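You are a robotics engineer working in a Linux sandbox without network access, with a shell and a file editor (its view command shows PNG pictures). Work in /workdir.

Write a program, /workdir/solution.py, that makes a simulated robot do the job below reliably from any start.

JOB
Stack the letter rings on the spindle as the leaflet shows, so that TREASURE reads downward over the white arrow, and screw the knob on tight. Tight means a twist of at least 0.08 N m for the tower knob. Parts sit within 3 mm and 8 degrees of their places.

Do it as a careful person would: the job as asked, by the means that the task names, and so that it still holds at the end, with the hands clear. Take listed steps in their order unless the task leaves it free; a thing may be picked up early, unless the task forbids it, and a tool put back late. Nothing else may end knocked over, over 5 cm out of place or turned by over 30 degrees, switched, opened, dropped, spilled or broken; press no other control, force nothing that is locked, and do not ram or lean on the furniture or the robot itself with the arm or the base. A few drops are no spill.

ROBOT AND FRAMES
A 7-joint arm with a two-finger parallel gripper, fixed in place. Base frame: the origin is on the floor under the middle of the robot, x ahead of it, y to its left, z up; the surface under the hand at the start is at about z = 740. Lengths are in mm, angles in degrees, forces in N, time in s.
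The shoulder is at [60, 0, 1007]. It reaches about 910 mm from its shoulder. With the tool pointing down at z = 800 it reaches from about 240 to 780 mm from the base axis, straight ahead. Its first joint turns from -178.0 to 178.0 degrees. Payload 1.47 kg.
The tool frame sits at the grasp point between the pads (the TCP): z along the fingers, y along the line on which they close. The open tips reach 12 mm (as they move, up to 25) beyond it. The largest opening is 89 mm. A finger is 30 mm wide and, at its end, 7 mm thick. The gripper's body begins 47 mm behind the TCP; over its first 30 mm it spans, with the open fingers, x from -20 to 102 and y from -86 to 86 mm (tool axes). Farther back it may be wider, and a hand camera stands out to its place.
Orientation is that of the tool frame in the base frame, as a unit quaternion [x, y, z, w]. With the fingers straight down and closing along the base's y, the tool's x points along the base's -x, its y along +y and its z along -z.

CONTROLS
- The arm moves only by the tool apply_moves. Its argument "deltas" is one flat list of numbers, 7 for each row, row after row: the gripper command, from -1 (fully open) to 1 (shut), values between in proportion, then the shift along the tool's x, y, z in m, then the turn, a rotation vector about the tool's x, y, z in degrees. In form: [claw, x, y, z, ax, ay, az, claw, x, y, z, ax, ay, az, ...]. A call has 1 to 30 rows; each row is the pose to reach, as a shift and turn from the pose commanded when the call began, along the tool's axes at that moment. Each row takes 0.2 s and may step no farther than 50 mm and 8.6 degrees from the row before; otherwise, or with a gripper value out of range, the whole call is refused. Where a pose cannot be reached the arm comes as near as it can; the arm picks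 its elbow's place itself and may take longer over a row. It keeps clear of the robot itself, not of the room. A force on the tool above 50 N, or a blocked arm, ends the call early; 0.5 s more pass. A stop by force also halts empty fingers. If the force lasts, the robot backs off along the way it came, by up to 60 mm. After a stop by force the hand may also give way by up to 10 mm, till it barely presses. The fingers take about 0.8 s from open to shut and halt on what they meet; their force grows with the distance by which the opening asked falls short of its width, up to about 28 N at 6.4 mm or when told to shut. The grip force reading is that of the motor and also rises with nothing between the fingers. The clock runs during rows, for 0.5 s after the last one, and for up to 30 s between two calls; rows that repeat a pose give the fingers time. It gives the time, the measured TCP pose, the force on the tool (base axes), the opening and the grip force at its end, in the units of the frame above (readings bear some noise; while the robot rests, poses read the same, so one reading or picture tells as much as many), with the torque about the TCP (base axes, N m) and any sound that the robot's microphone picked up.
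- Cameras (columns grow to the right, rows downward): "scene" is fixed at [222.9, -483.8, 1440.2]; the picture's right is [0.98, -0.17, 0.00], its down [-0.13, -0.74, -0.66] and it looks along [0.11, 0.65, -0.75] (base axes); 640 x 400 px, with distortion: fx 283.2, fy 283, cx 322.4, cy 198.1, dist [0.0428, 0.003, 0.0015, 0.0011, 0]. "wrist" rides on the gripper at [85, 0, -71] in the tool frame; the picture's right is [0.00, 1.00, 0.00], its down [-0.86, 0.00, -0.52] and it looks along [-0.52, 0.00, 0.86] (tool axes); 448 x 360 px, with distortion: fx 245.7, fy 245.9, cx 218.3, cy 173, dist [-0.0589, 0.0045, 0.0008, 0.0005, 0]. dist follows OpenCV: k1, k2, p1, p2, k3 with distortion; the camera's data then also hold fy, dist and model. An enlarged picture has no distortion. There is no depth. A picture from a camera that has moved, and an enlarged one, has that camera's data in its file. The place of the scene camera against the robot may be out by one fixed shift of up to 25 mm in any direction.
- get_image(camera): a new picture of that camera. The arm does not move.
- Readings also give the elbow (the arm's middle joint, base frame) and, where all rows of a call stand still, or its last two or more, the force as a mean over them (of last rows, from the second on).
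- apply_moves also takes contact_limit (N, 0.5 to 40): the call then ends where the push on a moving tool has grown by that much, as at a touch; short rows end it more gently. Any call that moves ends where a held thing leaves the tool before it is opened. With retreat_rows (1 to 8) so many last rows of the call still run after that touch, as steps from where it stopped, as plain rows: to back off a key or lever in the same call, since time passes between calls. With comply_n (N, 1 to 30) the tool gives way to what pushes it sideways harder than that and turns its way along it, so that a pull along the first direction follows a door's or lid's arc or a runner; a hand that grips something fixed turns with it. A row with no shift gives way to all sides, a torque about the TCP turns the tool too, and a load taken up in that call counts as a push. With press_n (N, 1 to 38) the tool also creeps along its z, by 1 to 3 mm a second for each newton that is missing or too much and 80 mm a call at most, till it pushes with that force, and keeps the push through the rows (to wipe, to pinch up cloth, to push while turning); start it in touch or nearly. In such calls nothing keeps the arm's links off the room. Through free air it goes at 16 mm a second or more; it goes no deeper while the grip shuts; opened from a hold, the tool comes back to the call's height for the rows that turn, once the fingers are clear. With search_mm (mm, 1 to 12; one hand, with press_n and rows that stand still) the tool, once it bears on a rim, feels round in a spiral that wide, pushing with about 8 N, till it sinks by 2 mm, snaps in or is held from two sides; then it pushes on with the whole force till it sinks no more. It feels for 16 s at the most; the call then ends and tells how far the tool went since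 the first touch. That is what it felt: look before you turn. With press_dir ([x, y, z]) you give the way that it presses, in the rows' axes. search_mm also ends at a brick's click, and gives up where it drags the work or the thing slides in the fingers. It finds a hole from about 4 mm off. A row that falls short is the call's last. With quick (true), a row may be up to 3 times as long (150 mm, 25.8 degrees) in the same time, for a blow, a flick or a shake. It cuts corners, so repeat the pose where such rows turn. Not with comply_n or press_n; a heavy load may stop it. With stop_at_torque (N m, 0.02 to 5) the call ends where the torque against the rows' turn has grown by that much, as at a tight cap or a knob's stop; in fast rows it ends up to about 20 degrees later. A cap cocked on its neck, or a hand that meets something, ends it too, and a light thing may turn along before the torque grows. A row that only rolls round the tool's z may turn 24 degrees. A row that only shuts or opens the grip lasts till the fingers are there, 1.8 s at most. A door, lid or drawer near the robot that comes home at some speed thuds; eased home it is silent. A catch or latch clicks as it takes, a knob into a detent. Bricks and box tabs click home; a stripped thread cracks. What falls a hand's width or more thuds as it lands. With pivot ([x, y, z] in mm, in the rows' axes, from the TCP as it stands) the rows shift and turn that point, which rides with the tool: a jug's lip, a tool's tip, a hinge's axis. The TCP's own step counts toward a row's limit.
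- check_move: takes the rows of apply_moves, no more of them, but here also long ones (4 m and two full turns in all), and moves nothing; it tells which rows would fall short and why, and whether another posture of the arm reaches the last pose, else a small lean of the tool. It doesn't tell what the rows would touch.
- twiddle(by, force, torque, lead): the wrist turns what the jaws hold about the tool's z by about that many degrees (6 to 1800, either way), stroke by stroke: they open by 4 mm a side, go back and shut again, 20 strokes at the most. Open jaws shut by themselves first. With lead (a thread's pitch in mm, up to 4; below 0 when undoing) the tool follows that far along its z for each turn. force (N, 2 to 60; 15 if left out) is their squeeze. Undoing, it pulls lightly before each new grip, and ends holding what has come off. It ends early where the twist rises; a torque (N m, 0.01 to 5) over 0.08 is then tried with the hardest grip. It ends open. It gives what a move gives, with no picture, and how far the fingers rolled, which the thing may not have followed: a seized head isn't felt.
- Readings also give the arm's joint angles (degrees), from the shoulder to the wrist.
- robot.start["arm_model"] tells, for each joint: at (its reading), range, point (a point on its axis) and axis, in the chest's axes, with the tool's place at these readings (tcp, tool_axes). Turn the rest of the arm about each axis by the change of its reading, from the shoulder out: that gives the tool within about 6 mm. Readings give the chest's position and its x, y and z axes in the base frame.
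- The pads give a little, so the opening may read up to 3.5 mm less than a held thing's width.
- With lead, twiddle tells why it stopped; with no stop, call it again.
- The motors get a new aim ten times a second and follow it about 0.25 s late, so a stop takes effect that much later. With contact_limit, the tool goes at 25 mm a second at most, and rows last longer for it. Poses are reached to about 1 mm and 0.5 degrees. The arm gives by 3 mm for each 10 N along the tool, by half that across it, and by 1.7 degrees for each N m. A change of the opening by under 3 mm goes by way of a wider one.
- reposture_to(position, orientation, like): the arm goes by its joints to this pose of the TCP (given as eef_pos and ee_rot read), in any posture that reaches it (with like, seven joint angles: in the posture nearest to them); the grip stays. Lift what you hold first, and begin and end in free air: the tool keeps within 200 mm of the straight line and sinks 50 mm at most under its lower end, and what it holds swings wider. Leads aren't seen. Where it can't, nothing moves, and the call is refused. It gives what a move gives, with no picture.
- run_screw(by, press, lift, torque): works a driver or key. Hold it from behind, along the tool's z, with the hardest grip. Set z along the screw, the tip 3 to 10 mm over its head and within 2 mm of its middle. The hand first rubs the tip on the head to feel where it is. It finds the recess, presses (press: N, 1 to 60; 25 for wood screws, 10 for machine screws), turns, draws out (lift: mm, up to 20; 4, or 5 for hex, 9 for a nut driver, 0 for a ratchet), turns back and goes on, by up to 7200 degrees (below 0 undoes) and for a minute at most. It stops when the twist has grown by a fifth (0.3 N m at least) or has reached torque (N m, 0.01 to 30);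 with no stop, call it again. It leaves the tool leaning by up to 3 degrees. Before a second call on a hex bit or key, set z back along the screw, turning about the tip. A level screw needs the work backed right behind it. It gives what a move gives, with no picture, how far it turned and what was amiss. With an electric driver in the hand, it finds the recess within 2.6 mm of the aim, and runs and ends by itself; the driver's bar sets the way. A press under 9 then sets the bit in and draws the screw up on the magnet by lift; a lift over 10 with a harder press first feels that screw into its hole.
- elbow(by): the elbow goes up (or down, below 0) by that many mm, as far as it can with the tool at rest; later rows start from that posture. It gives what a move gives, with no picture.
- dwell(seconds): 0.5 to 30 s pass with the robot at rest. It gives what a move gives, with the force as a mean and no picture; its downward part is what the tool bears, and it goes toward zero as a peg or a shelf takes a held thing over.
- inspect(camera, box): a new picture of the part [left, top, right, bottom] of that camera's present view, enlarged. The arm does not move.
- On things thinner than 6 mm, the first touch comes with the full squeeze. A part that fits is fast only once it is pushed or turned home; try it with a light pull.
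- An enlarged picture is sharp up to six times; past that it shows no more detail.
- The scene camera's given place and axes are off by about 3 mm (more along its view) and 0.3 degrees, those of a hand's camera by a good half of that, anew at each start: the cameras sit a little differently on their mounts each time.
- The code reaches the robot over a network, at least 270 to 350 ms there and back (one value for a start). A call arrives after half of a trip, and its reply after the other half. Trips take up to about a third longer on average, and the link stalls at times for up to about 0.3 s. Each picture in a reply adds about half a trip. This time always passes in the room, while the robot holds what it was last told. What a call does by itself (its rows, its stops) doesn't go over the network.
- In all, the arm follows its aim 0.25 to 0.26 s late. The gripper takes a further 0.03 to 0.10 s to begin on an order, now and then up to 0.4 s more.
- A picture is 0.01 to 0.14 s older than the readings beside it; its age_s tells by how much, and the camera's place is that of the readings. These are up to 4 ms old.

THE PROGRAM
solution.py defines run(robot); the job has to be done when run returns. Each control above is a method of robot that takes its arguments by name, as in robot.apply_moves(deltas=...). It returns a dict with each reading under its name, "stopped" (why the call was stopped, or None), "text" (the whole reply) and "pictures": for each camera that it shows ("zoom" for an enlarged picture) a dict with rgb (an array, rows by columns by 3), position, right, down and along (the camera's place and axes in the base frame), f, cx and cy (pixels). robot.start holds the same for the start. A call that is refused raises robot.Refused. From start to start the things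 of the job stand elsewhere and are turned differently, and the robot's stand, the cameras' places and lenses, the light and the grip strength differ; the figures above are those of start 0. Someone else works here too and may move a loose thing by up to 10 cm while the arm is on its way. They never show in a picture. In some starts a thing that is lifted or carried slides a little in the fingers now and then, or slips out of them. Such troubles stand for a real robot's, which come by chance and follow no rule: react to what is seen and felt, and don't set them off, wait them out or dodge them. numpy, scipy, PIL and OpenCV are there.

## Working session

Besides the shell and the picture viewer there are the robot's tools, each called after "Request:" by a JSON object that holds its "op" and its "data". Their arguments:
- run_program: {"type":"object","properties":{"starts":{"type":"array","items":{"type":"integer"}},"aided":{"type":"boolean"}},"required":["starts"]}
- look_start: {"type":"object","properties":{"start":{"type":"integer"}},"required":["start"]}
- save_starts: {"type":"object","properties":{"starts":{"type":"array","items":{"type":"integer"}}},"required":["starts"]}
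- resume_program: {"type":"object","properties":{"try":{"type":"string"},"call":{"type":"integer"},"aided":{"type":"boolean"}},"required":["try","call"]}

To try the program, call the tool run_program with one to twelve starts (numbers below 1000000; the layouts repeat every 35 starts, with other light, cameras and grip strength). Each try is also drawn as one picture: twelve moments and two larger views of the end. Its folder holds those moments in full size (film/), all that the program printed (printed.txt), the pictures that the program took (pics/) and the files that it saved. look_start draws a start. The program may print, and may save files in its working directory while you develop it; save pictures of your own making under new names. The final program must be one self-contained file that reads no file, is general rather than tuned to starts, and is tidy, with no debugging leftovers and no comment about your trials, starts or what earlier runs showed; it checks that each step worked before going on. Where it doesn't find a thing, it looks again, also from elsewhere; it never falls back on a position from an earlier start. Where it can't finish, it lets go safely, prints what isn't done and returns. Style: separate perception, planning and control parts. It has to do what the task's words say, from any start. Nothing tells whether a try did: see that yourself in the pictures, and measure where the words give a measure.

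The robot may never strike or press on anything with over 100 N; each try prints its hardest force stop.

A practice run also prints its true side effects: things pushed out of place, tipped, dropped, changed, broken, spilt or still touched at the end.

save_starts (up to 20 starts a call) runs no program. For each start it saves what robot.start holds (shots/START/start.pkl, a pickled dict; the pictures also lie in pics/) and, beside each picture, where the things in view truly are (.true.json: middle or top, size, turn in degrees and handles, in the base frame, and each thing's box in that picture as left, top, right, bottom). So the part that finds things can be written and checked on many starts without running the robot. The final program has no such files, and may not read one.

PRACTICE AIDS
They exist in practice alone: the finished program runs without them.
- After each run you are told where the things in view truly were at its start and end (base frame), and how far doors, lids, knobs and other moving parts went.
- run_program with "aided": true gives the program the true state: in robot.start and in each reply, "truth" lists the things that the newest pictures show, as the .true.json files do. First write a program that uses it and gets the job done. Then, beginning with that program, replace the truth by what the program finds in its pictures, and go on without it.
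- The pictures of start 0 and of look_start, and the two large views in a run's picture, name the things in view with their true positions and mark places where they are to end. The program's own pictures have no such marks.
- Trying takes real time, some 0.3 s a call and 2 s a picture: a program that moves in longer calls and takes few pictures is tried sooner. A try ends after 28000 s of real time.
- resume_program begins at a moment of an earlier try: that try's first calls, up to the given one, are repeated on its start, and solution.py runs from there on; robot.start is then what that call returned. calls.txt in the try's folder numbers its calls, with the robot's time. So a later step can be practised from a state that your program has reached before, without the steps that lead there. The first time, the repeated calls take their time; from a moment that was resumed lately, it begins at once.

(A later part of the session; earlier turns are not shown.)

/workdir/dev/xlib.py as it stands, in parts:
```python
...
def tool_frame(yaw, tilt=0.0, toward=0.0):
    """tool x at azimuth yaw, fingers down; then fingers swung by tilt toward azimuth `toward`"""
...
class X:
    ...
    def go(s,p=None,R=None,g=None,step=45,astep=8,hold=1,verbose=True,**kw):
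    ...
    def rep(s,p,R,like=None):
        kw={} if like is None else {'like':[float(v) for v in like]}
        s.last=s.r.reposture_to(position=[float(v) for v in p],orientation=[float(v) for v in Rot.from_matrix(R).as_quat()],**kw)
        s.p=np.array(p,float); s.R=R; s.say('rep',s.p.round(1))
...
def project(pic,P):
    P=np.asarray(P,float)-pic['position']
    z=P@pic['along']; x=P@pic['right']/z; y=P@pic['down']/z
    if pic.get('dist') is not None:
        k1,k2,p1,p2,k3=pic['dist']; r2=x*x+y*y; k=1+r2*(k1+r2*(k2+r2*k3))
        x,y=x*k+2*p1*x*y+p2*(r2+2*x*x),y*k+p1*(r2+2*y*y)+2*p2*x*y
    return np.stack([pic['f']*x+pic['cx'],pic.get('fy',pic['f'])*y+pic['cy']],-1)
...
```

View /workdir/start0/pics/000_scene.png

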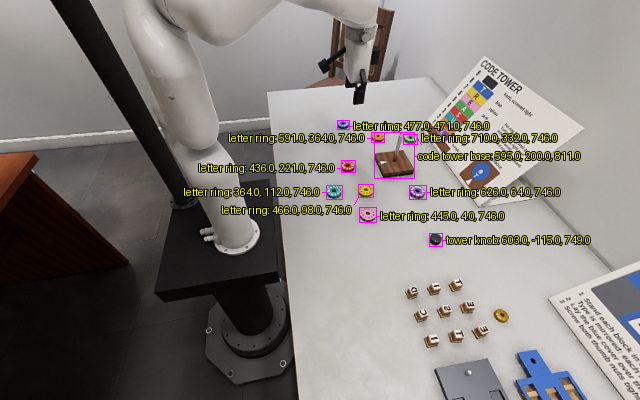

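```bash
cd /workdir; cat dev/mont.py; python - <<'E'
import json,pickle,numpy as np
for s in range(35):
    d=pickle.load(open(f'shots/{s}/start.pkl','rb'))
    T=json.load(open(f'shots/{s}/pics/000_scene.true.json'))
    if s==0: print(T if isinstance(T,list) else T.keys()); print({k:(v if k not in('pictures','text') else '') for k,v in d.items()})
    T=T if isinstance(T,list) else T['things']
    print(s,d['eef_pos'],d['ee_rot'],d['chest position'],np.round(d['pictures']['scene']['position']),[ (t['name'][:6],t['centre'][:2],t['yaw']) for t in T if 'ring' not in t['name']])
E
```

```text
import sys
from PIL import Image, ImageDraw
# usage: mont.py cols scale files...
cols=int(sys.argv[1]); sc=float(sys.argv[2]); fs=sys.argv[3:]
ims=[Image.open(f).convert('RGB') for f in fs]
ims=[i.resize((int(i.width*sc),int(i.height*sc)),Image.LANCZOS) for i in ims]
w=max(i.width for i in ims); h=max(i.height for i in ims)
W=Image.new('RGB',(w*cols,h*((len(ims)+cols-1)//cols)))
for k,i in enumerate(ims):
    ImageDraw.Draw(i).text((2,2),'/'.join(fs[k].split('/')[-3:]).replace('/pics','').replace('runs/',''),fill=(255,0,255))
    W.paste(i,((k%cols)*w,(k//cols)*h))
W.save('/workdir/pics/t.png')
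dict_keys(['time_s', 'things'])
{'stopped': None, 'text': '', 't': 0.0, 'eef_pos': [453.6, 281.7, 991.0], 'ee_rot': [0.0, 1.0, 0.0, 0.0], 'contact_force': [0.9, -0.9, 0.0], 'moment': [-0.03, -0.03, 0.0], 'opening': 88.9, 'finger_force': 0.0, 'joint angles': [25.9, 1.9, 9.9, 110.8, -0.4, 67.4, -144.1], 'elbow': [113.0, 34.9, 1298.9], 'chest position': [0.0, -0.1, 1007.1], 'chest axes': [[1.0, 0.0, 0.0], [0.0, 1.0, 0.0], [0.0, 0.0, 1.0]], 'pictures': '', 'arm_model': {'at': [25.86, 1.9, 9.88, 110.78, -0.4, 67.36, -144.11], 'range': [[-175.0, 175.0], [-116.0, 118.0], [-175.0, 175.0], [-3.0, 181.0], [-175.0, 175.0], [-95.0, 178.0], [-175.0, 175.0]], 'point': [[60.0, 0.0, 0.0], [60.0, 0.0, 0.0], [68.7, 4.2, 292.8], [111.3, 34.9, 291.1], [391.9, 237.2, 230.8], [391.9, 237.2, 230.8], [453.6, 281.7, 133.8]], 'axis': [[0.0, 0.0, 1.0], [-0.4361, 0.8999, 0.0], [0.0298, 0.0145, 0.9995], [-0.584, 0.8118, 0.0057], [0.7479, 0.5407, -0.3851], [-0.5862, 0.8102, -0.0007], [0.0004, -0.0006, -1.0]], 'slides': [False, False, False, False, False, False, False], 'tcp': [453.6, 281.6, -16.0], 'tool_axes': [[-1.0, 0.0001, -0.0004], [0.0001, 1.0, -0.0006], [0.0004, -0.0006, -1.0]]}}
0 [453.6, 281.7, 991.0] [0.0, 1.0, 0.0, 0.0] [0.0, -0.1, 1007.1] [ 223. -484. 1440.] [('tower ', [603.0, -115.0], 5.0), ('code t', [595.0, 200.0], -90.0)]
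1 [440.4, -302.2, 1032.2] [0.0, 1.0, 0.0, 0.0] [0.0, 0.0, 1007.0] [  64.  490. 1440.] [('tower ', [442.0, 17.0], 62.0), ('type b', [530.0, -499.0], -86.0), ('type b', [586.0, -499.0], -90.0), ('type b', [530.0, -552.0], -86.0), ('type b', [642.0, -499.0], -88.0), ('type b', [586.0, -552.0], -89.0), ('type b', [530.0, -605.0], -93.0), ('type b', [642.0, -552.0], -98.0)]
2 [515.2, 16.8, 1018.0] [0.0, 1.0, 0.0, 0.0] [0.0, 0.0, 1007.2] [  60. -487. 1440.] [('tower ', [689.0, -271.0], 148.0), ('code t', [595.0, -200.0], -90.0)]
3 [386.1, 175.3, 1052.8] [0.0, 1.0, 0.0, 0.0] [-0.1, -0.0, 1007.0] [ 224. -481. 1284.] [('tower ', [718.0, -106.0], -1.0), ('code t', [595.0, 100.0], -90.0)]
4 [388.7, 366.0, 1084.1] [0.0, 1.0, 0.0, 0.0] [-0.0, -0.1, 1007.0] [  58.  633. 1283.] [('tower ', [424.0, 279.0], -162.0), ('code t', [595.0, 250.0], -90.0)]
5 [459.7, 53.6, 1003.6] [0.001, 1.0, 0.0, 0.0] [0.0, -0.2, 1007.0] [ 218.  627. 1289.] [('tower ', [722.0, 119.0], -13.0), ('code t', [595.0, -100.0], -90.0)]
6 [356.7, -365.3, 997.9] [0.0, 1.0, 0.0, 0.001] [0.3, -0.2, 1007.0] [  60.  483. 1444.] [('tower ', [727.0, -23.0], 28.0), ('type b', [530.0, -599.0], -86.0), ('type b', [586.0, -599.0], -90.0), ('type b', [530.0, -652.0], -86.0), ('code t', [645.0, -150.0], -90.0), ('type b', [586.0, -652.0], -89.0), ('type b', [642.0, -599.0], -88.0)]
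7 [456.2, -79.9, 1083.7] [0.0, 1.0, 0.0, 0.0] [0.1, 0.0, 1007.1] [ 234.  635. 1285.] [('tower ', [523.0, 160.0], -154.0), ('type b', [480.0, -149.0], -86.0), ('type b', [536.0, -149.0], -90.0), ('type b', [480.0, -202.0], -86.0), ('type b', [536.0, -202.0], -89.0), ('type b', [592.0, -149.0], -88.0), ('type b', [480.0, -255.0], -93.0), ('type b', [592.0, -202.0], -98.0)]
8 [290.3, -308.0, 994.1] [0.0, 1.0, 0.0, 0.0] [-0.1, -0.2, 1006.9] [  66.  639. 1284.] [('tower ', [536.0, -31.0], -111.0), ('type b', [530.0, -499.0], -86.0), ('type b', [530.0, -552.0], -86.0), ('type b', [586.0, -499.0], -90.0)]
9 [380.4, 93.5, 1086.1] [0.0, 1.0, 0.0, 0.0] [-0.1, -0.0, 1006.9] [ 237.  490. 1283.] [('tower ', [578.0, -3.0], -167.0), ('type b', [480.0, -149.0], -86.0), ('type b', [536.0, -149.0], -90.0), ('code t', [595.0, 300.0], -90.0)]
10 [460.9, -45.2, 1079.8] [0.0, 1.0, 0.0, 0.0] [-0.1, 0.1, 1007.0] [  70.  642. 1286.] [('tower ', [670.0, 383.0], -1.0), ('type b', [480.0, -199.0], -86.0), ('type b', [536.0, -199.0], -90.0), ('type b', [592.0, -199.0], -88.0), ('type b', [480.0, -252.0], -86.0), ('type b', [536.0, -252.0], -89.0), ('type b', [592.0, -252.0], -98.0), ('type b', [480.0, -305.0], -93.0)]
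11 [376.4, -108.2, 1084.9] [0.0, 1.0, 0.0, 0.0] [-0.0, 0.1, 1007.0] [ 222.  627. 1288.] [('tower ', [744.0, -225.0], -89.0), ('code t', [595.0, -200.0], -90.0)]
12 [498.1, 18.5, 996.2] [0.0, 1.0, 0.0, 0.0] [0.1, -0.1, 1007.0] [  69.  636. 1451.] [('tower ', [749.0, 125.0], 70.0), ('code t', [595.0, -100.0], -90.0), ('leafle', [872.0, -151.0], -87.0)]
13 [227.2, 456.8, 988.8] [0.0, 1.0, 0.0, 0.0] [-0.1, 0.1, 1007.0] [  68. -489. 1286.] [('tower ', [711.0, 450.0], 41.0)]
14 [364.9, -31.8, 1097.0] [0.0, 1.0, 0.0, 0.0] [-0.1, 0.0, 1007.1] [  64.  634. 1446.] [('tower ', [612.0, -12.0], -74.0), ('type b', [480.0, -199.0], -86.0), ('type b', [536.0, -199.0], -90.0), ('type b', [480.0, -252.0], -86.0), ('type b', [536.0, -252.0], -89.0), ('type b', [592.0, -199.0], -88.0)]
15 [54.4, 403.4, 1037.1] [0.0, 1.0, 0.0, 0.0] [-0.0, -0.1, 1007.0] [ 218.  640. 1276.] [('tower ', [444.0, 511.0], 99.0)]
16 [355.3, -356.7, 1079.9] [0.0, 1.0, 0.0, 0.0] [0.1, 0.1, 1007.2] [  65. -633. 1289.] [('tower ', [664.0, -306.0], 56.0), ('type b', [530.0, -499.0], -86.0), ('type b', [530.0, -552.0], -86.0), ('type b', [586.0, -499.0], -90.0), ('type b', [586.0, -552.0], -89.0), ('type b', [530.0, -605.0], -93.0)]
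17 [144.9, -420.4, 1083.6] [0.0, 1.0, 0.0, 0.0] [0.1, -0.0, 1007.0] [ 398. -635. 1279.] [('tower ', [481.0, -432.0], -4.0)]
18 [314.0, 309.6, 992.5] [0.0, 1.0, 0.0, 0.0] [-0.1, -0.1, 1007.0] [ 390. -631. 1445.] [('tower ', [583.0, 111.0], 161.0), ('code t', [595.0, 300.0], -90.0)]
19 [364.5, 117.7, 1014.9] [0.0, 1.0, 0.0, 0.0] [-0.0, -0.0, 1006.9] [  64.  635. 1285.] [('tower ', [602.0, 106.0], 135.0), ('type b', [480.0, -149.0], -86.0), ('code t', [595.0, 300.0], -90.0), ('type b', [536.0, -149.0], -90.0), ('type b', [480.0, -202.0], -86.0), ('type b', [592.0, -149.0], -88.0), ('type b', [536.0, -202.0], -89.0)]
20 [408.2, 217.5, 1067.3] [0.0, 1.0, 0.0, 0.0] [0.2, 0.1, 1006.7] [ 234.  639. 1442.] [('tower ', [655.0, 64.0], 88.0), ('code t', [595.0, 300.0], -90.0)]
21 [464.7, -262.8, 999.2] [0.0, 1.0, 0.0, 0.0] [0.1, 0.0, 1007.2] [  60.  487. 1440.] [('tower ', [762.0, 100.0], 156.0), ('type b', [530.0, -249.0], -86.0), ('type b', [530.0, -302.0], -86.0), ('type b', [530.0, -355.0], -93.0), ('type b', [586.0, -249.0], -90.0), ('type b', [586.0, -302.0], -89.0), ('type b', [586.0, -355.0], -98.0), ('type b', [642.0, -249.0], -88.0)]
22 [461.6, 31.1, 999.2] [0.0, 1.0, 0.0, 0.0] [-0.1, -0.2, 1006.9] [  66. -632. 1292.] [('tower ', [485.0, 56.0], 28.0), ('code t', [595.0, 200.0], -90.0), ('type b', [480.0, -249.0], -86.0), ('type b', [536.0, -249.0], -90.0), ('type b', [592.0, -249.0], -88.0), ('type b', [480.0, -302.0], -86.0), ('type b', [536.0, -302.0], -89.0), ('type b', [592.0, -302.0], -98.0)]
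23 [127.8, 337.3, 994.9] [0.0, 1.0, 0.0, 0.0] [-0.0, -0.0, 1007.1] [ 213. -636. 1440.] [('tower ', [470.0, 292.0], -60.0)]
24 [462.9, 15.2, 1031.4] [0.0, 1.0, 0.0, 0.0] [-0.1, 0.0, 1007.0] [ 226.  484. 1281.] [('tower ', [726.0, 157.0], 116.0), ('type b', [480.0, -149.0], -86.0), ('type b', [536.0, -149.0], -90.0), ('type b', [592.0, -149.0], -88.0), ('type b', [480.0, -202.0], -86.0), ('type b', [536.0, -202.0], -89.0), ('type b', [592.0, -202.0], -98.0), ('type b', [480.0, -255.0], -93.0)]
25 [196.9, 303.7, 1068.1] [0.0, 1.0, 0.0, 0.0] [-0.2, 0.0, 1006.9] [  64. -632. 1289.] [('tower ', [721.0, 198.0], 70.0)]
26 [412.7, 209.3, 1046.6] [0.0, 1.0, 0.0, 0.0] [0.2, 0.2, 1006.9] [  52. -480. 1285.] [('tower ', [721.0, 2.0], 140.0), ('code t', [645.0, 300.0], -90.0)]
27 [376.6, 58.3, 1089.5] [0.0, 1.0, 0.0, 0.0] [-0.1, 0.2, 1006.8] [ 228. -481. 1285.] [('tower ', [667.0, 298.0], 21.0), ('code t', [595.0, 200.0], -90.0)]
28 [453.5, 92.4, 1036.6] [0.001, 1.0, 0.0, 0.0] [0.0, 0.2, 1006.9] [ 412.  488. 1441.] [('tower ', [582.0, -124.0], -105.0), ('code t', [595.0, 100.0], -90.0)]
29 [383.0, 13.8, 1094.9] [0.0, 1.0, 0.0, 0.0] [0.1, -0.1, 1006.9] [  45. -631. 1444.] [('tower ', [467.0, 184.0], 172.0), ('code t', [595.0, 100.0], -90.0)]
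30 [373.4, 118.0, 1074.1] [0.0, 1.0, 0.0, 0.0] [0.1, 0.1, 1007.0] [ 397.  485. 1280.] [('tower ', [485.0, 80.0], 139.0), ('code t', [595.0, 200.0], -90.0)]
31 [454.2, -280.8, 1014.8] [0.0, 1.0, 0.0, 0.001] [0.2, 0.1, 1007.0] [ 228.  484. 1442.] [('tower ', [655.0, -30.0], 132.0), ('type b', [530.0, -302.0], -86.0), ('type b', [530.0, -249.0], -86.0), ('type b', [530.0, -355.0], -93.0), ('type b', [586.0, -302.0], -89.0), ('type b', [586.0, -249.0], -90.0), ('type b', [586.0, -355.0], -98.0), ('type b', [642.0, -302.0], -98.0)]
32 [464.4, 263.4, 1021.9] [0.0, 1.0, 0.0, 0.0] [0.1, -0.1, 1006.9] [ 222. -477. 1289.] [('tower ', [743.0, 26.0], -115.0), ('code t', [645.0, 200.0], -90.0)]
33 [402.6, -18.8, 1097.0] [0.0, 1.0, -0.001, 0.0] [0.0, 0.1, 1007.0] [ 227.  485. 1440.] [('tower ', [725.0, 99.0], 169.0), ('type b', [480.0, -249.0], -86.0), ('type b', [536.0, -249.0], -90.0), ('code t', [595.0, 200.0], -90.0)]
34 [457.8, 274.5, 1016.2] [0.0, 1.0, 0.0, 0.0] [-0.0, -0.0, 1007.0] [  66. -494. 1441.] [('tower ', [564.0, -13.0], 61.0), ('code t', [595.0, 300.0], -90.0)]
```

```bash
cd /workdir; python dev/mont.py 3 1 shots/{3,8,12,15,17,22,27,30,33}/pics/000_scene.png
```

```text
(no output)
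```

View /workdir/pics/t.png

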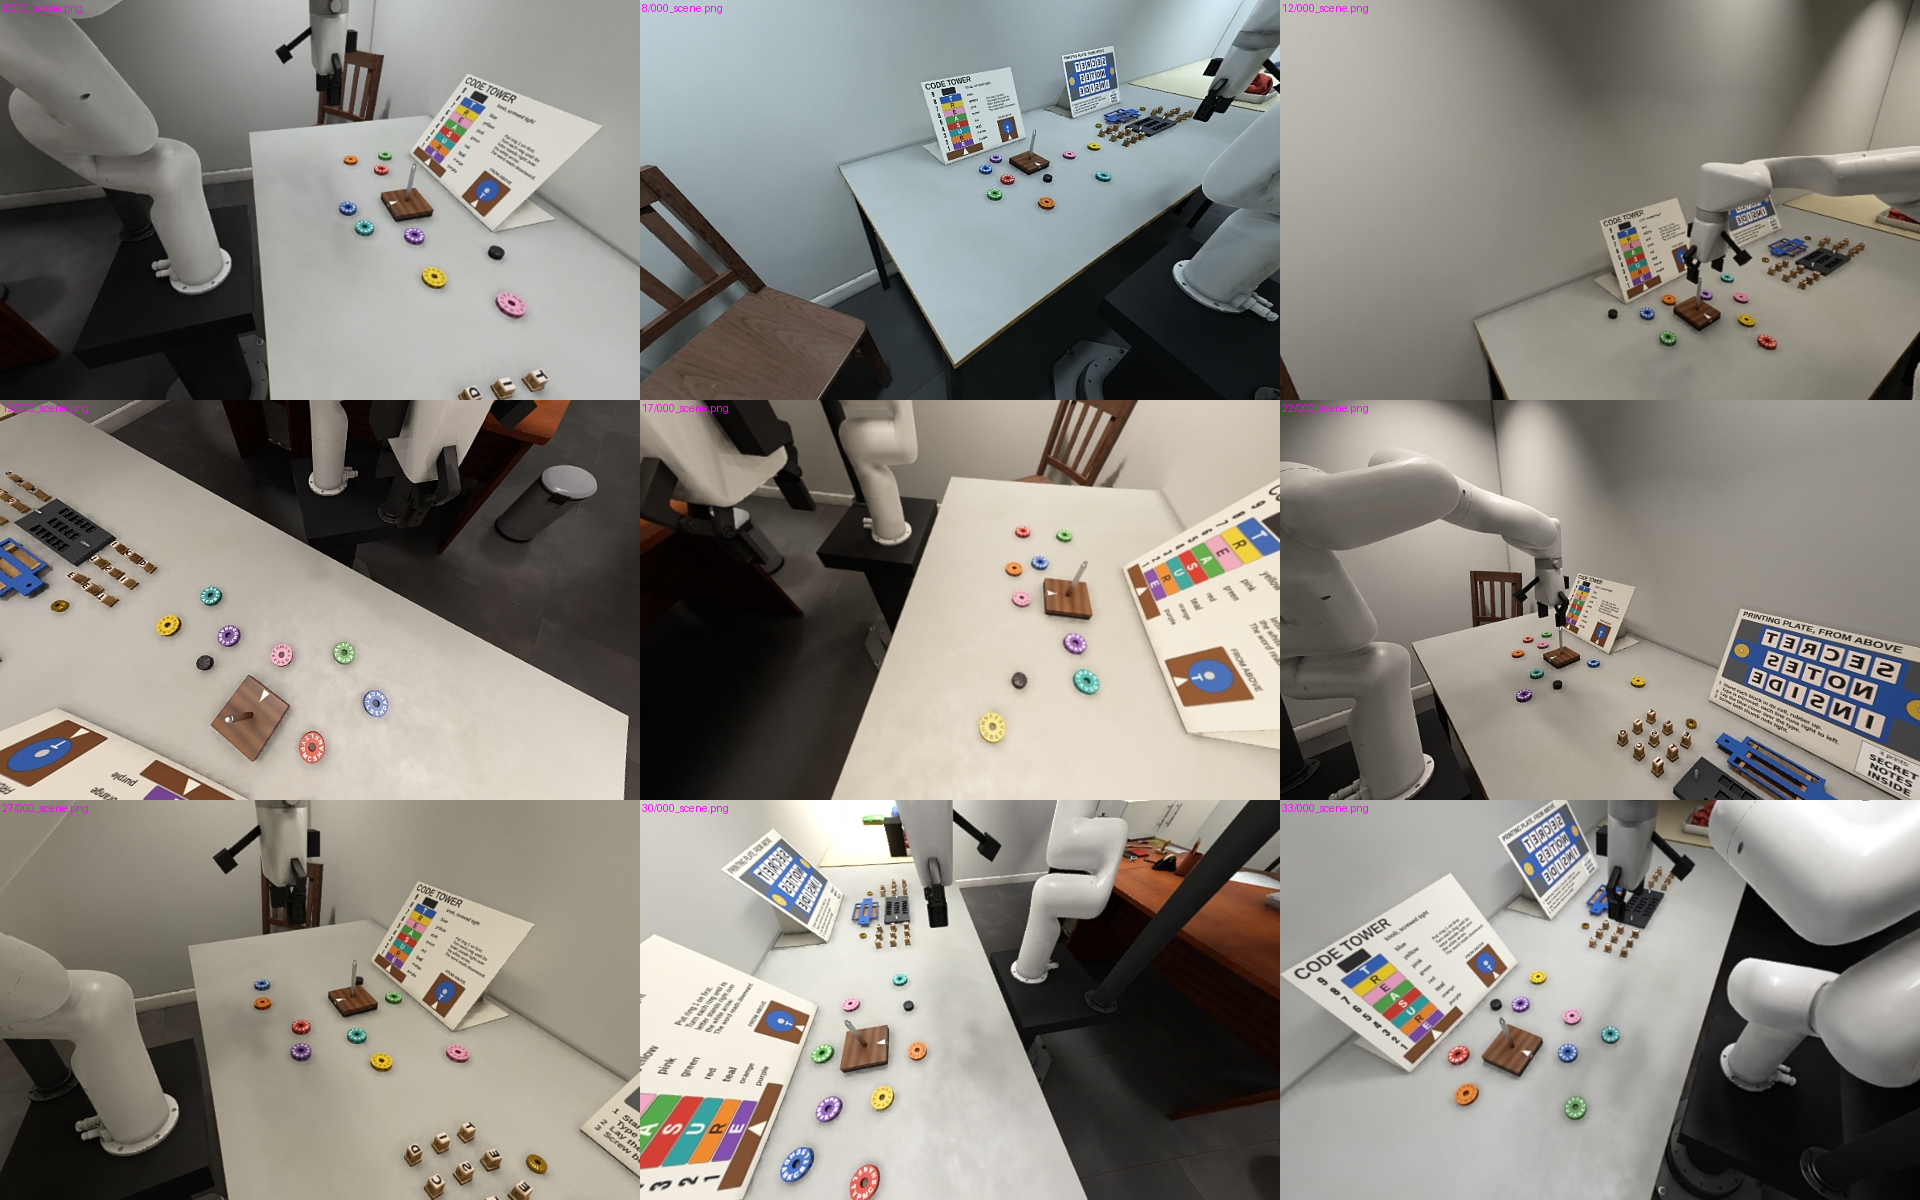

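```bash
cd /workdir; python - <<'E'
import json,pickle,numpy as np
for s in range(35):
    d=pickle.load(open(f'shots/{s}/start.pkl','rb'))
    T=json.load(open(f'shots/{s}/pics/000_scene.true.json'))['things']
    if s==0: print(T[0]); print({k:v for k,v in d['pictures']['wrist'].items() if k!='rgb'})
    R=np.array([t['centre'] for t in T if 'ring' in t['name'] or 'knob' in t['name']])
    B=np.array([t['centre'] for t in T if 'type' in t['name']])
    r=np.hypot(R[:,0]-60,R[:,1]); az=np.degrees(np.arctan2(R[:,1],R[:,0]-60))
    e=d['eef_pos']
    print(s,len(R),set(R[:,2]),'r',r.min().round(),r.max().round(),'az',az.min().round(),az.max().round(),'hand',np.degrees(np.arctan2(e[1],e[0]-60)).round(),'blocks',np.linalg.norm(R[:,None,:2]-B[None,:,:2],axis=2).min().round() if len(B) else None, d['joint angles'], round(d['pictures']['wrist']['f']))
E
python dev/mont.py 3 1 shots/{0,8,15}/pics/000_wrist.png runs/010_start0/o0.png runs/010_start0/b0.png runs/010_start0/b3.png
```

```text
{'name': 'letter ring', 'centre': [626.0, 64.0, 746.0], 'size': [48.0, 48.0, 13.0], 'yaw': 75.0, 'tilt': 0, 'foot_top_z': [740.0, 753.0], 'box': [409, 185, 426, 199]}
{'position': array([ 368.7,  281.5, 1061.8]), 'right': array([-1.e-04,  1.e+00, -3.e-04]), 'down': array([8.548e-01, 3.000e-04, 5.190e-01]), 'along': array([ 5.190e-01, -3.000e-04, -8.548e-01]), 'f': 245.7, 'cx': 218.3, 'cy': 173.0, 'fy': 245.9, 'dist': array([-0.0589,  0.0045,  0.0008,  0.0005,  0.    ]), 'model': 'radial', 'age_s': 0.084}
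0 9 {np.float64(746.0), np.float64(749.0)} r 324.0 730.0 az -12.0 48.0 hand 36.0 blocks None [25.9, 1.9, 9.9, 110.8, -0.4, 67.4, -144.1] 246
1 9 {np.float64(746.0), np.float64(749.0)} r 382.0 762.0 az -33.0 23.0 hand -38.0 blocks 167.0 [-35.5, 1.3, -3.0, 104.7, 0.1, 74.0, 141.5] 246
2 9 {np.float64(746.0), np.float64(749.0)} r 387.0 721.0 az -36.0 11.0 hand 2.0 blocks None [94.0, -33.5, -74.9, 111.4, -32.8, 80.2, -151.8] 246
3 9 {np.float64(746.0), np.float64(749.0)} r 395.0 701.0 az -21.0 39.0 hand 28.0 blocks None [65.2, -25.1, -30.0, 123.5, -12.5, 78.8, -139.9] 246
4 9 {np.float64(746.0), np.float64(749.0)} r 375.0 729.0 az -5.0 50.0 hand 48.0 blocks None [46.9, 2.8, 1.3, 94.5, -0.1, 82.8, -131.9] 246
5 9 {np.float64(746.0), np.float64(749.0)} r 405.0 673.0 az -36.0 12.0 hand 8.0 blocks None [90.6, -44.6, -63.5, 122.6, -39.3, 83.1, -138.7] 246
6 9 {np.float64(746.0), np.float64(749.0)} r 466.0 811.0 az -33.0 14.0 hand -51.0 blocks 243.0 [-48.6, -0.9, -2.3, 112.9, 0.0, 68.0, 129.1] 246
7 9 {np.float64(746.0), np.float64(749.0)} r 401.0 778.0 az -1.0 48.0 hand -11.0 blocks 141.0 [-97.9, -43.7, 58.6, 110.1, 36.3, 95.1, 135.7] 246
8 9 {np.float64(746.0), np.float64(749.0)} r 393.0 686.0 az -35.0 19.0 hand -53.0 blocks 128.0 [-52.3, -17.4, -0.8, 130.2, -0.2, 67.2, 127.0] 246
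9 9 {np.float64(746.0), np.float64(749.0)} r 365.0 830.0 az -0.0 47.0 hand 16.0 blocks 152.0 [65.1, -36.3, -34.2, 122.8, -19.4, 88.5, -143.1] 246
10 9 {np.float64(746.0), np.float64(749.0)} r 318.0 720.0 az 10.0 56.0 hand -6.0 blocks 303.0 [-93.8, -45.2, 58.7, 110.8, 37.5, 95.4, 139.6] 246
11 9 {np.float64(746.0), np.float64(749.0)} r 311.0 720.0 az -44.0 6.0 hand -19.0 blocks None [-92.0, -49.8, 45.2, 121.3, 33.1, 97.2, 125.7] 246
12 9 {np.float64(746.0), np.float64(749.0)} r 385.0 709.0 az -31.0 10.0 hand 2.0 blocks None [90.5, -36.5, -72.0, 117.5, -35.3, 78.0, -149.1] 246
13 9 {np.float64(746.0), np.float64(749.0)} r 336.0 791.0 az 5.0 61.0 hand 70.0 blocks None [69.8, 2.4, 0.1, 110.5, 0.0, 67.1, -110.1] 246
14 9 {np.float64(746.0), np.float64(749.0)} r 316.0 677.0 az -1.0 42.0 hand -6.0 blocks 188.0 [-87.4, -60.6, 42.1, 121.7, 37.6, 107.0, 129.2] 246
15 9 {np.float64(746.0), np.float64(749.0)} r 510.0 838.0 az 41.0 86.0 hand 91.0 blocks None [90.9, -14.6, 0.0, 120.6, 0.0, 74.0, -89.2] 246
16 9 {np.float64(746.0), np.float64(749.0)} r 427.0 699.0 az -34.0 20.0 hand -50.0 blocks 131.0 [-49.6, -3.1, -0.8, 101.8, 0.0, 81.2, 129.7] 246
17 9 {np.float64(746.0), np.float64(749.0)} r 417.0 691.0 az -55.0 9.0 hand -79.0 blocks None [-76.5, -9.6, -1.8, 108.2, -0.3, 81.5, 101.7] 246
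18 9 {np.float64(746.0), np.float64(749.0)} r 460.0 755.0 az 2.0 52.0 hand 51.0 blocks None [50.0, -14.1, 0.7, 127.5, 0.2, 66.6, -129.5] 246
19 9 {np.float64(746.0), np.float64(749.0)} r 416.0 810.0 az -3.0 58.0 hand 21.0 blocks 130.0 [70.6, -39.9, -38.1, 135.5, -23.8, 78.8, -135.6] 246
20 9 {np.float64(746.0), np.float64(749.0)} r 373.0 790.0 az 6.0 54.0 hand 32.0 blocks None [54.2, -14.2, -19.4, 114.4, -4.8, 79.1, -143.7] 246
21 9 {np.float64(746.0), np.float64(749.0)} r 498.0 767.0 az -9.0 45.0 hand -33.0 blocks 170.0 [-27.3, 1.4, -5.7, 110.0, 0.1, 68.7, 146.9] 246
22 9 {np.float64(746.0), np.float64(749.0)} r 328.0 758.0 az -10.0 41.0 hand 4.0 blocks 176.0 [53.3, -19.8, -43.4, 125.8, -14.4, 69.5, -163.2] 246
23 9 {np.float64(746.0), np.float64(749.0)} r 399.0 785.0 az 12.0 55.0 hand 79.0 blocks None [78.8, -25.6, -0.1, 136.9, -0.1, 68.7, -101.3] 246
24 9 {np.float64(746.0), np.float64(749.0)} r 375.0 788.0 az 8.0 49.0 hand 2.0 blocks 216.0 [85.3, 62.7, -120.1, 116.6, 51.5, 101.1, 137.3] 246
25 9 {np.float64(746.0), np.float64(749.0)} r 388.0 763.0 az -4.0 53.0 hand 66.0 blocks None [65.2, -28.4, 0.4, 127.0, 0.2, 81.4, -114.4] 246
26 9 {np.float64(746.0), np.float64(749.0)} r 503.0 802.0 az 0.0 51.0 hand 31.0 blocks None [54.1, -14.4, -20.7, 117.9, -5.2, 75.7, -144.7] 246
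27 9 {np.float64(746.0), np.float64(749.0)} r 335.0 681.0 az -7.0 51.0 hand 10.0 blocks None [67.0, -42.2, -37.1, 123.4, -23.9, 92.2, -143.3] 246
28 9 {np.float64(746.0), np.float64(749.0)} r 329.0 677.0 az -18.0 29.0 hand 13.0 blocks None [94.3, -40.8, -60.6, 118.2, -34.9, 85.7, -136.1] 246
29 9 {np.float64(746.0), np.float64(749.0)} r 365.0 680.0 az -3.0 29.0 hand 2.0 blocks None [77.4, -52.6, -43.5, 120.7, -33.8, 100.6, -139.7] 246
30 9 {np.float64(746.0), np.float64(749.0)} r 432.0 760.0 az -5.0 42.0 hand 21.0 blocks None [67.7, -35.8, -33.9, 124.9, -19.0, 86.3, -139.5] 246
31 9 {np.float64(746.0), np.float64(749.0)} r 422.0 749.0 az -5.0 45.0 hand -35.0 blocks 230.0 [-32.5, 1.2, -3.0, 107.7, 0.1, 71.1, 144.4] 246
32 9 {np.float64(746.0), np.float64(749.0)} r 438.0 771.0 az -5.0 40.0 hand 33.0 blocks None [30.2, 0.9, 2.9, 106.8, 0.0, 72.3, -146.9] 246
33 9 {np.float64(746.0), np.float64(749.0)} r 340.0 703.0 az -4.0 39.0 hand -3.0 blocks 251.0 [-81.8, -51.0, 46.9, 117.5, 35.2, 100.4, 139.4] 246
34 9 {np.float64(746.0), np.float64(749.0)} r 467.0 761.0 az -1.0 51.0 hand 35.0 blocks None [30.2, 1.1, 4.5, 107.5, -0.1, 71.4, -145.3] 246
```

View /workdir/pics/t.png

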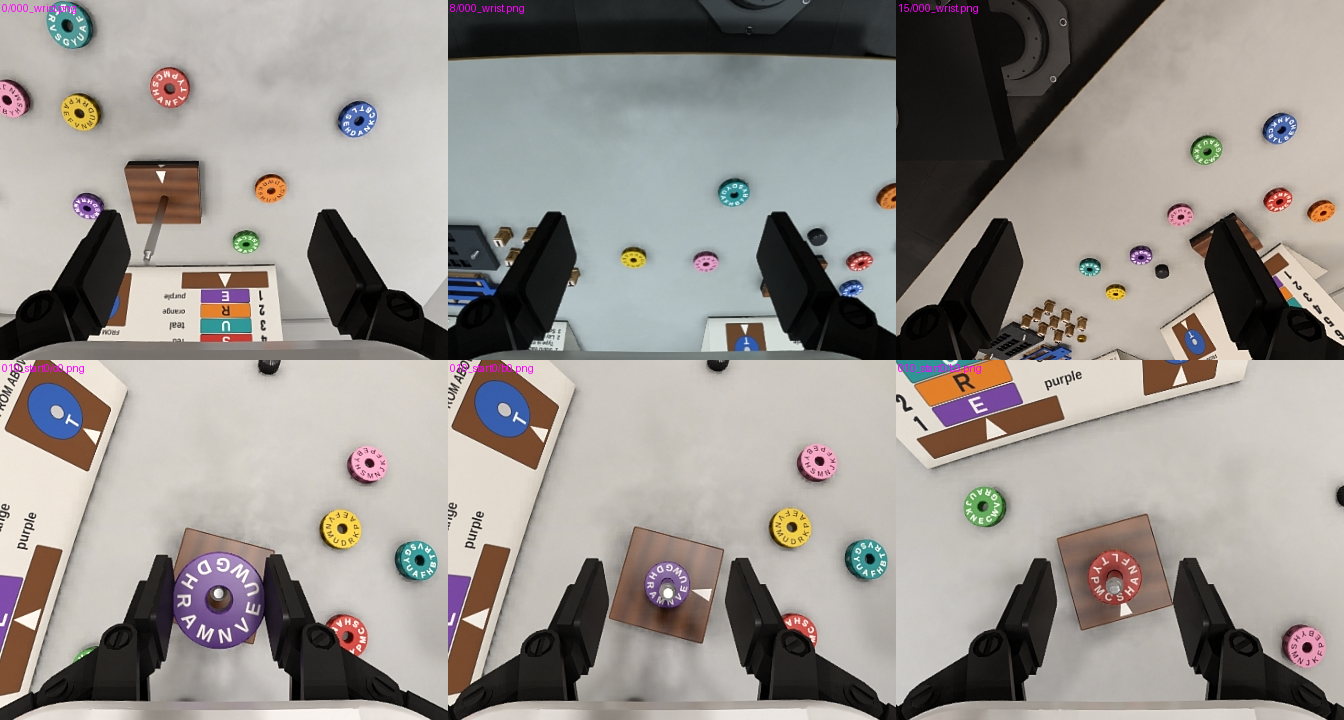

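```bash
cd /workdir; cp dev/xlib.py solution.py; cat >> solution.py <<'E'
def run(robot):
    x=X(robot)
    T=[t for t in robot.start['truth'] if 'letter ring' in t['name'] or 'knob' in t['name']]
    P=np.array([t['centre'] for t in T]); m=np.median(P,0)
    az0=np.degrees(np.arctan2(m[1],m[0]-60))
    def pol(r,a,z): return np.array([60+r*np.cos(np.radians(a)),r*np.sin(np.radians(a)),z])
    def keep(name,r,cam):
        pic=dict(r['pictures'][cam]); pic['truth']=r['truth']; pic['state']={k:r[k] for k in ('eef_pos','ee_rot','opening','joint angles')}
        pickle.dump(pic,open(name+'.pkl','wb')); return pic
    def shot(name): return keep(name,robot.get_image(camera='wrist'),'wrist')
    def zoom(name,pic,c,rad):
        u=project(pic,c); h=max(30,rad*245.7/((np.array(c)-pic['position'])@pic['along'])); w=h*448/360
        if not(5<u[0]<443 and 5<u[1]<355): return
        u=np.clip(u,[w,h],[448-w,360-h])
        keep(name,robot.inspect(camera='wrist',box=[int(v) for v in (u[0]-w,u[1]-h,u[0]+w,u[1]+h)]),'zoom')
    keep('sc',{**robot.start},'scene')
    x.rep(pol(400,az0-22,1080),tool_frame(az0-22,38,az0-22),[az0-22,-20,0,110,0,80,0])
    base=None
    for i,(da,th) in enumerate([(-22,38),(0,60),(22,38)]):
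        a=az0+da; x.go(pol(400,a,1080),tool_frame(a,th,a))
        pic=shot(f'v{i}')
        if i!=1:
            for j,t in enumerate(T):
                b=np.degrees(np.arctan2(t['centre'][1],t['centre'][0]-60))
                if (b<az0)==(i==0): zoom(f'z{j}',pic,t['centre'],40)
    print([ (t['name'],t['centre']) for t in pic['truth'] if 'ring' not in t['name'] and 'type' not in t['name']])
    # nearest ring from several sides
    r=np.hypot(P[:,0]-60,P[:,1]); j=int(np.argmin(np.abs(r-470)+1000*np.array(['knob' in t['name'] for t in T])))
    c=np.array(T[j]['centre']); a=np.degrees(np.arctan2(c[1],c[0]-60))
    for i,(dy,th,h) in enumerate([(-80,40,190),(-80,0,190),(80,0,190),(80,40,190)]):
        x.go(c+[0,0,h],tool_frame(a+dy,th,a+dy)); pic=shot(f'c{i}f'); zoom(f'c{i}',pic,c,40)
    k=[t for t in T if 'knob' in t['name']]
    if k:
        c=np.array(k[0]['centre']); a=np.degrees(np.arctan2(c[1],c[0]-60))
        x.go(c+[0,0,190],tool_frame(a,40,a)); pic=shot('kf'); zoom('k',pic,c,40)
    # base: nearest brown
    pic=pickle.load(open('v1.pkl','rb'))
    g=np.stack(np.meshgrid(np.arange(200,760,4.),np.arange(-700,700,4.),[765.]),-1)[:,:,0]
    q=project(pic,g).astype(np.float32); o=cv2.remap(pic['rgb'],q[...,0],q[...,1],cv2.INTER_LINEAR).astype(np.float32)
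    w=np.median(pic['rgb'][100:200,150:300].reshape(-1,3),0); o=o/w
    br=((o[...,0]>1.2*o[...,1])&(o[...,1]>1.02*o[...,2])&(o[...,0]<0.95)&(o[...,0]>.15)).astype(np.float32)
    sc=2*cv2.blur(br,(21,21))-1.5*cv2.blur(br,(41,41))-np.linalg.norm(g[...,:2]-m[:2],axis=2)/1000
    c=g.reshape(-1,3)[np.argmax(sc)]; print('base guess',c)
    a=np.degrees(np.arctan2(c[1],c[0]-60))
    for i,(dy,th,back) in enumerate([(0,40,0),(60,40,80),(-40,0,20)]):
        d=np.array([np.cos(np.radians(a+dy)),np.sin(np.radians(a+dy)),0])
        x.go(c+[0,0,165]-back*d,tool_frame(a+dy,th,a+dy)); pic=shot(f'b{i}f'); zoom(f'b{i}',pic,c,95)
    r=robot.check_move(deltas=[0,0,0,0,0,0,60, 0,0.5,0,0,0,0,60, 0,0,0,0,0,0,170,0,0,0,0,0,0,300.])
    print({k:v for k,v in r.items() if k not in('pictures','truth')})
    r=robot.check_move(deltas=[0,0,0,0,0,0,10.])
    print({k:v for k,v in r.items() if k not in('pictures','truth')})
E
```

```text
(no output)
```

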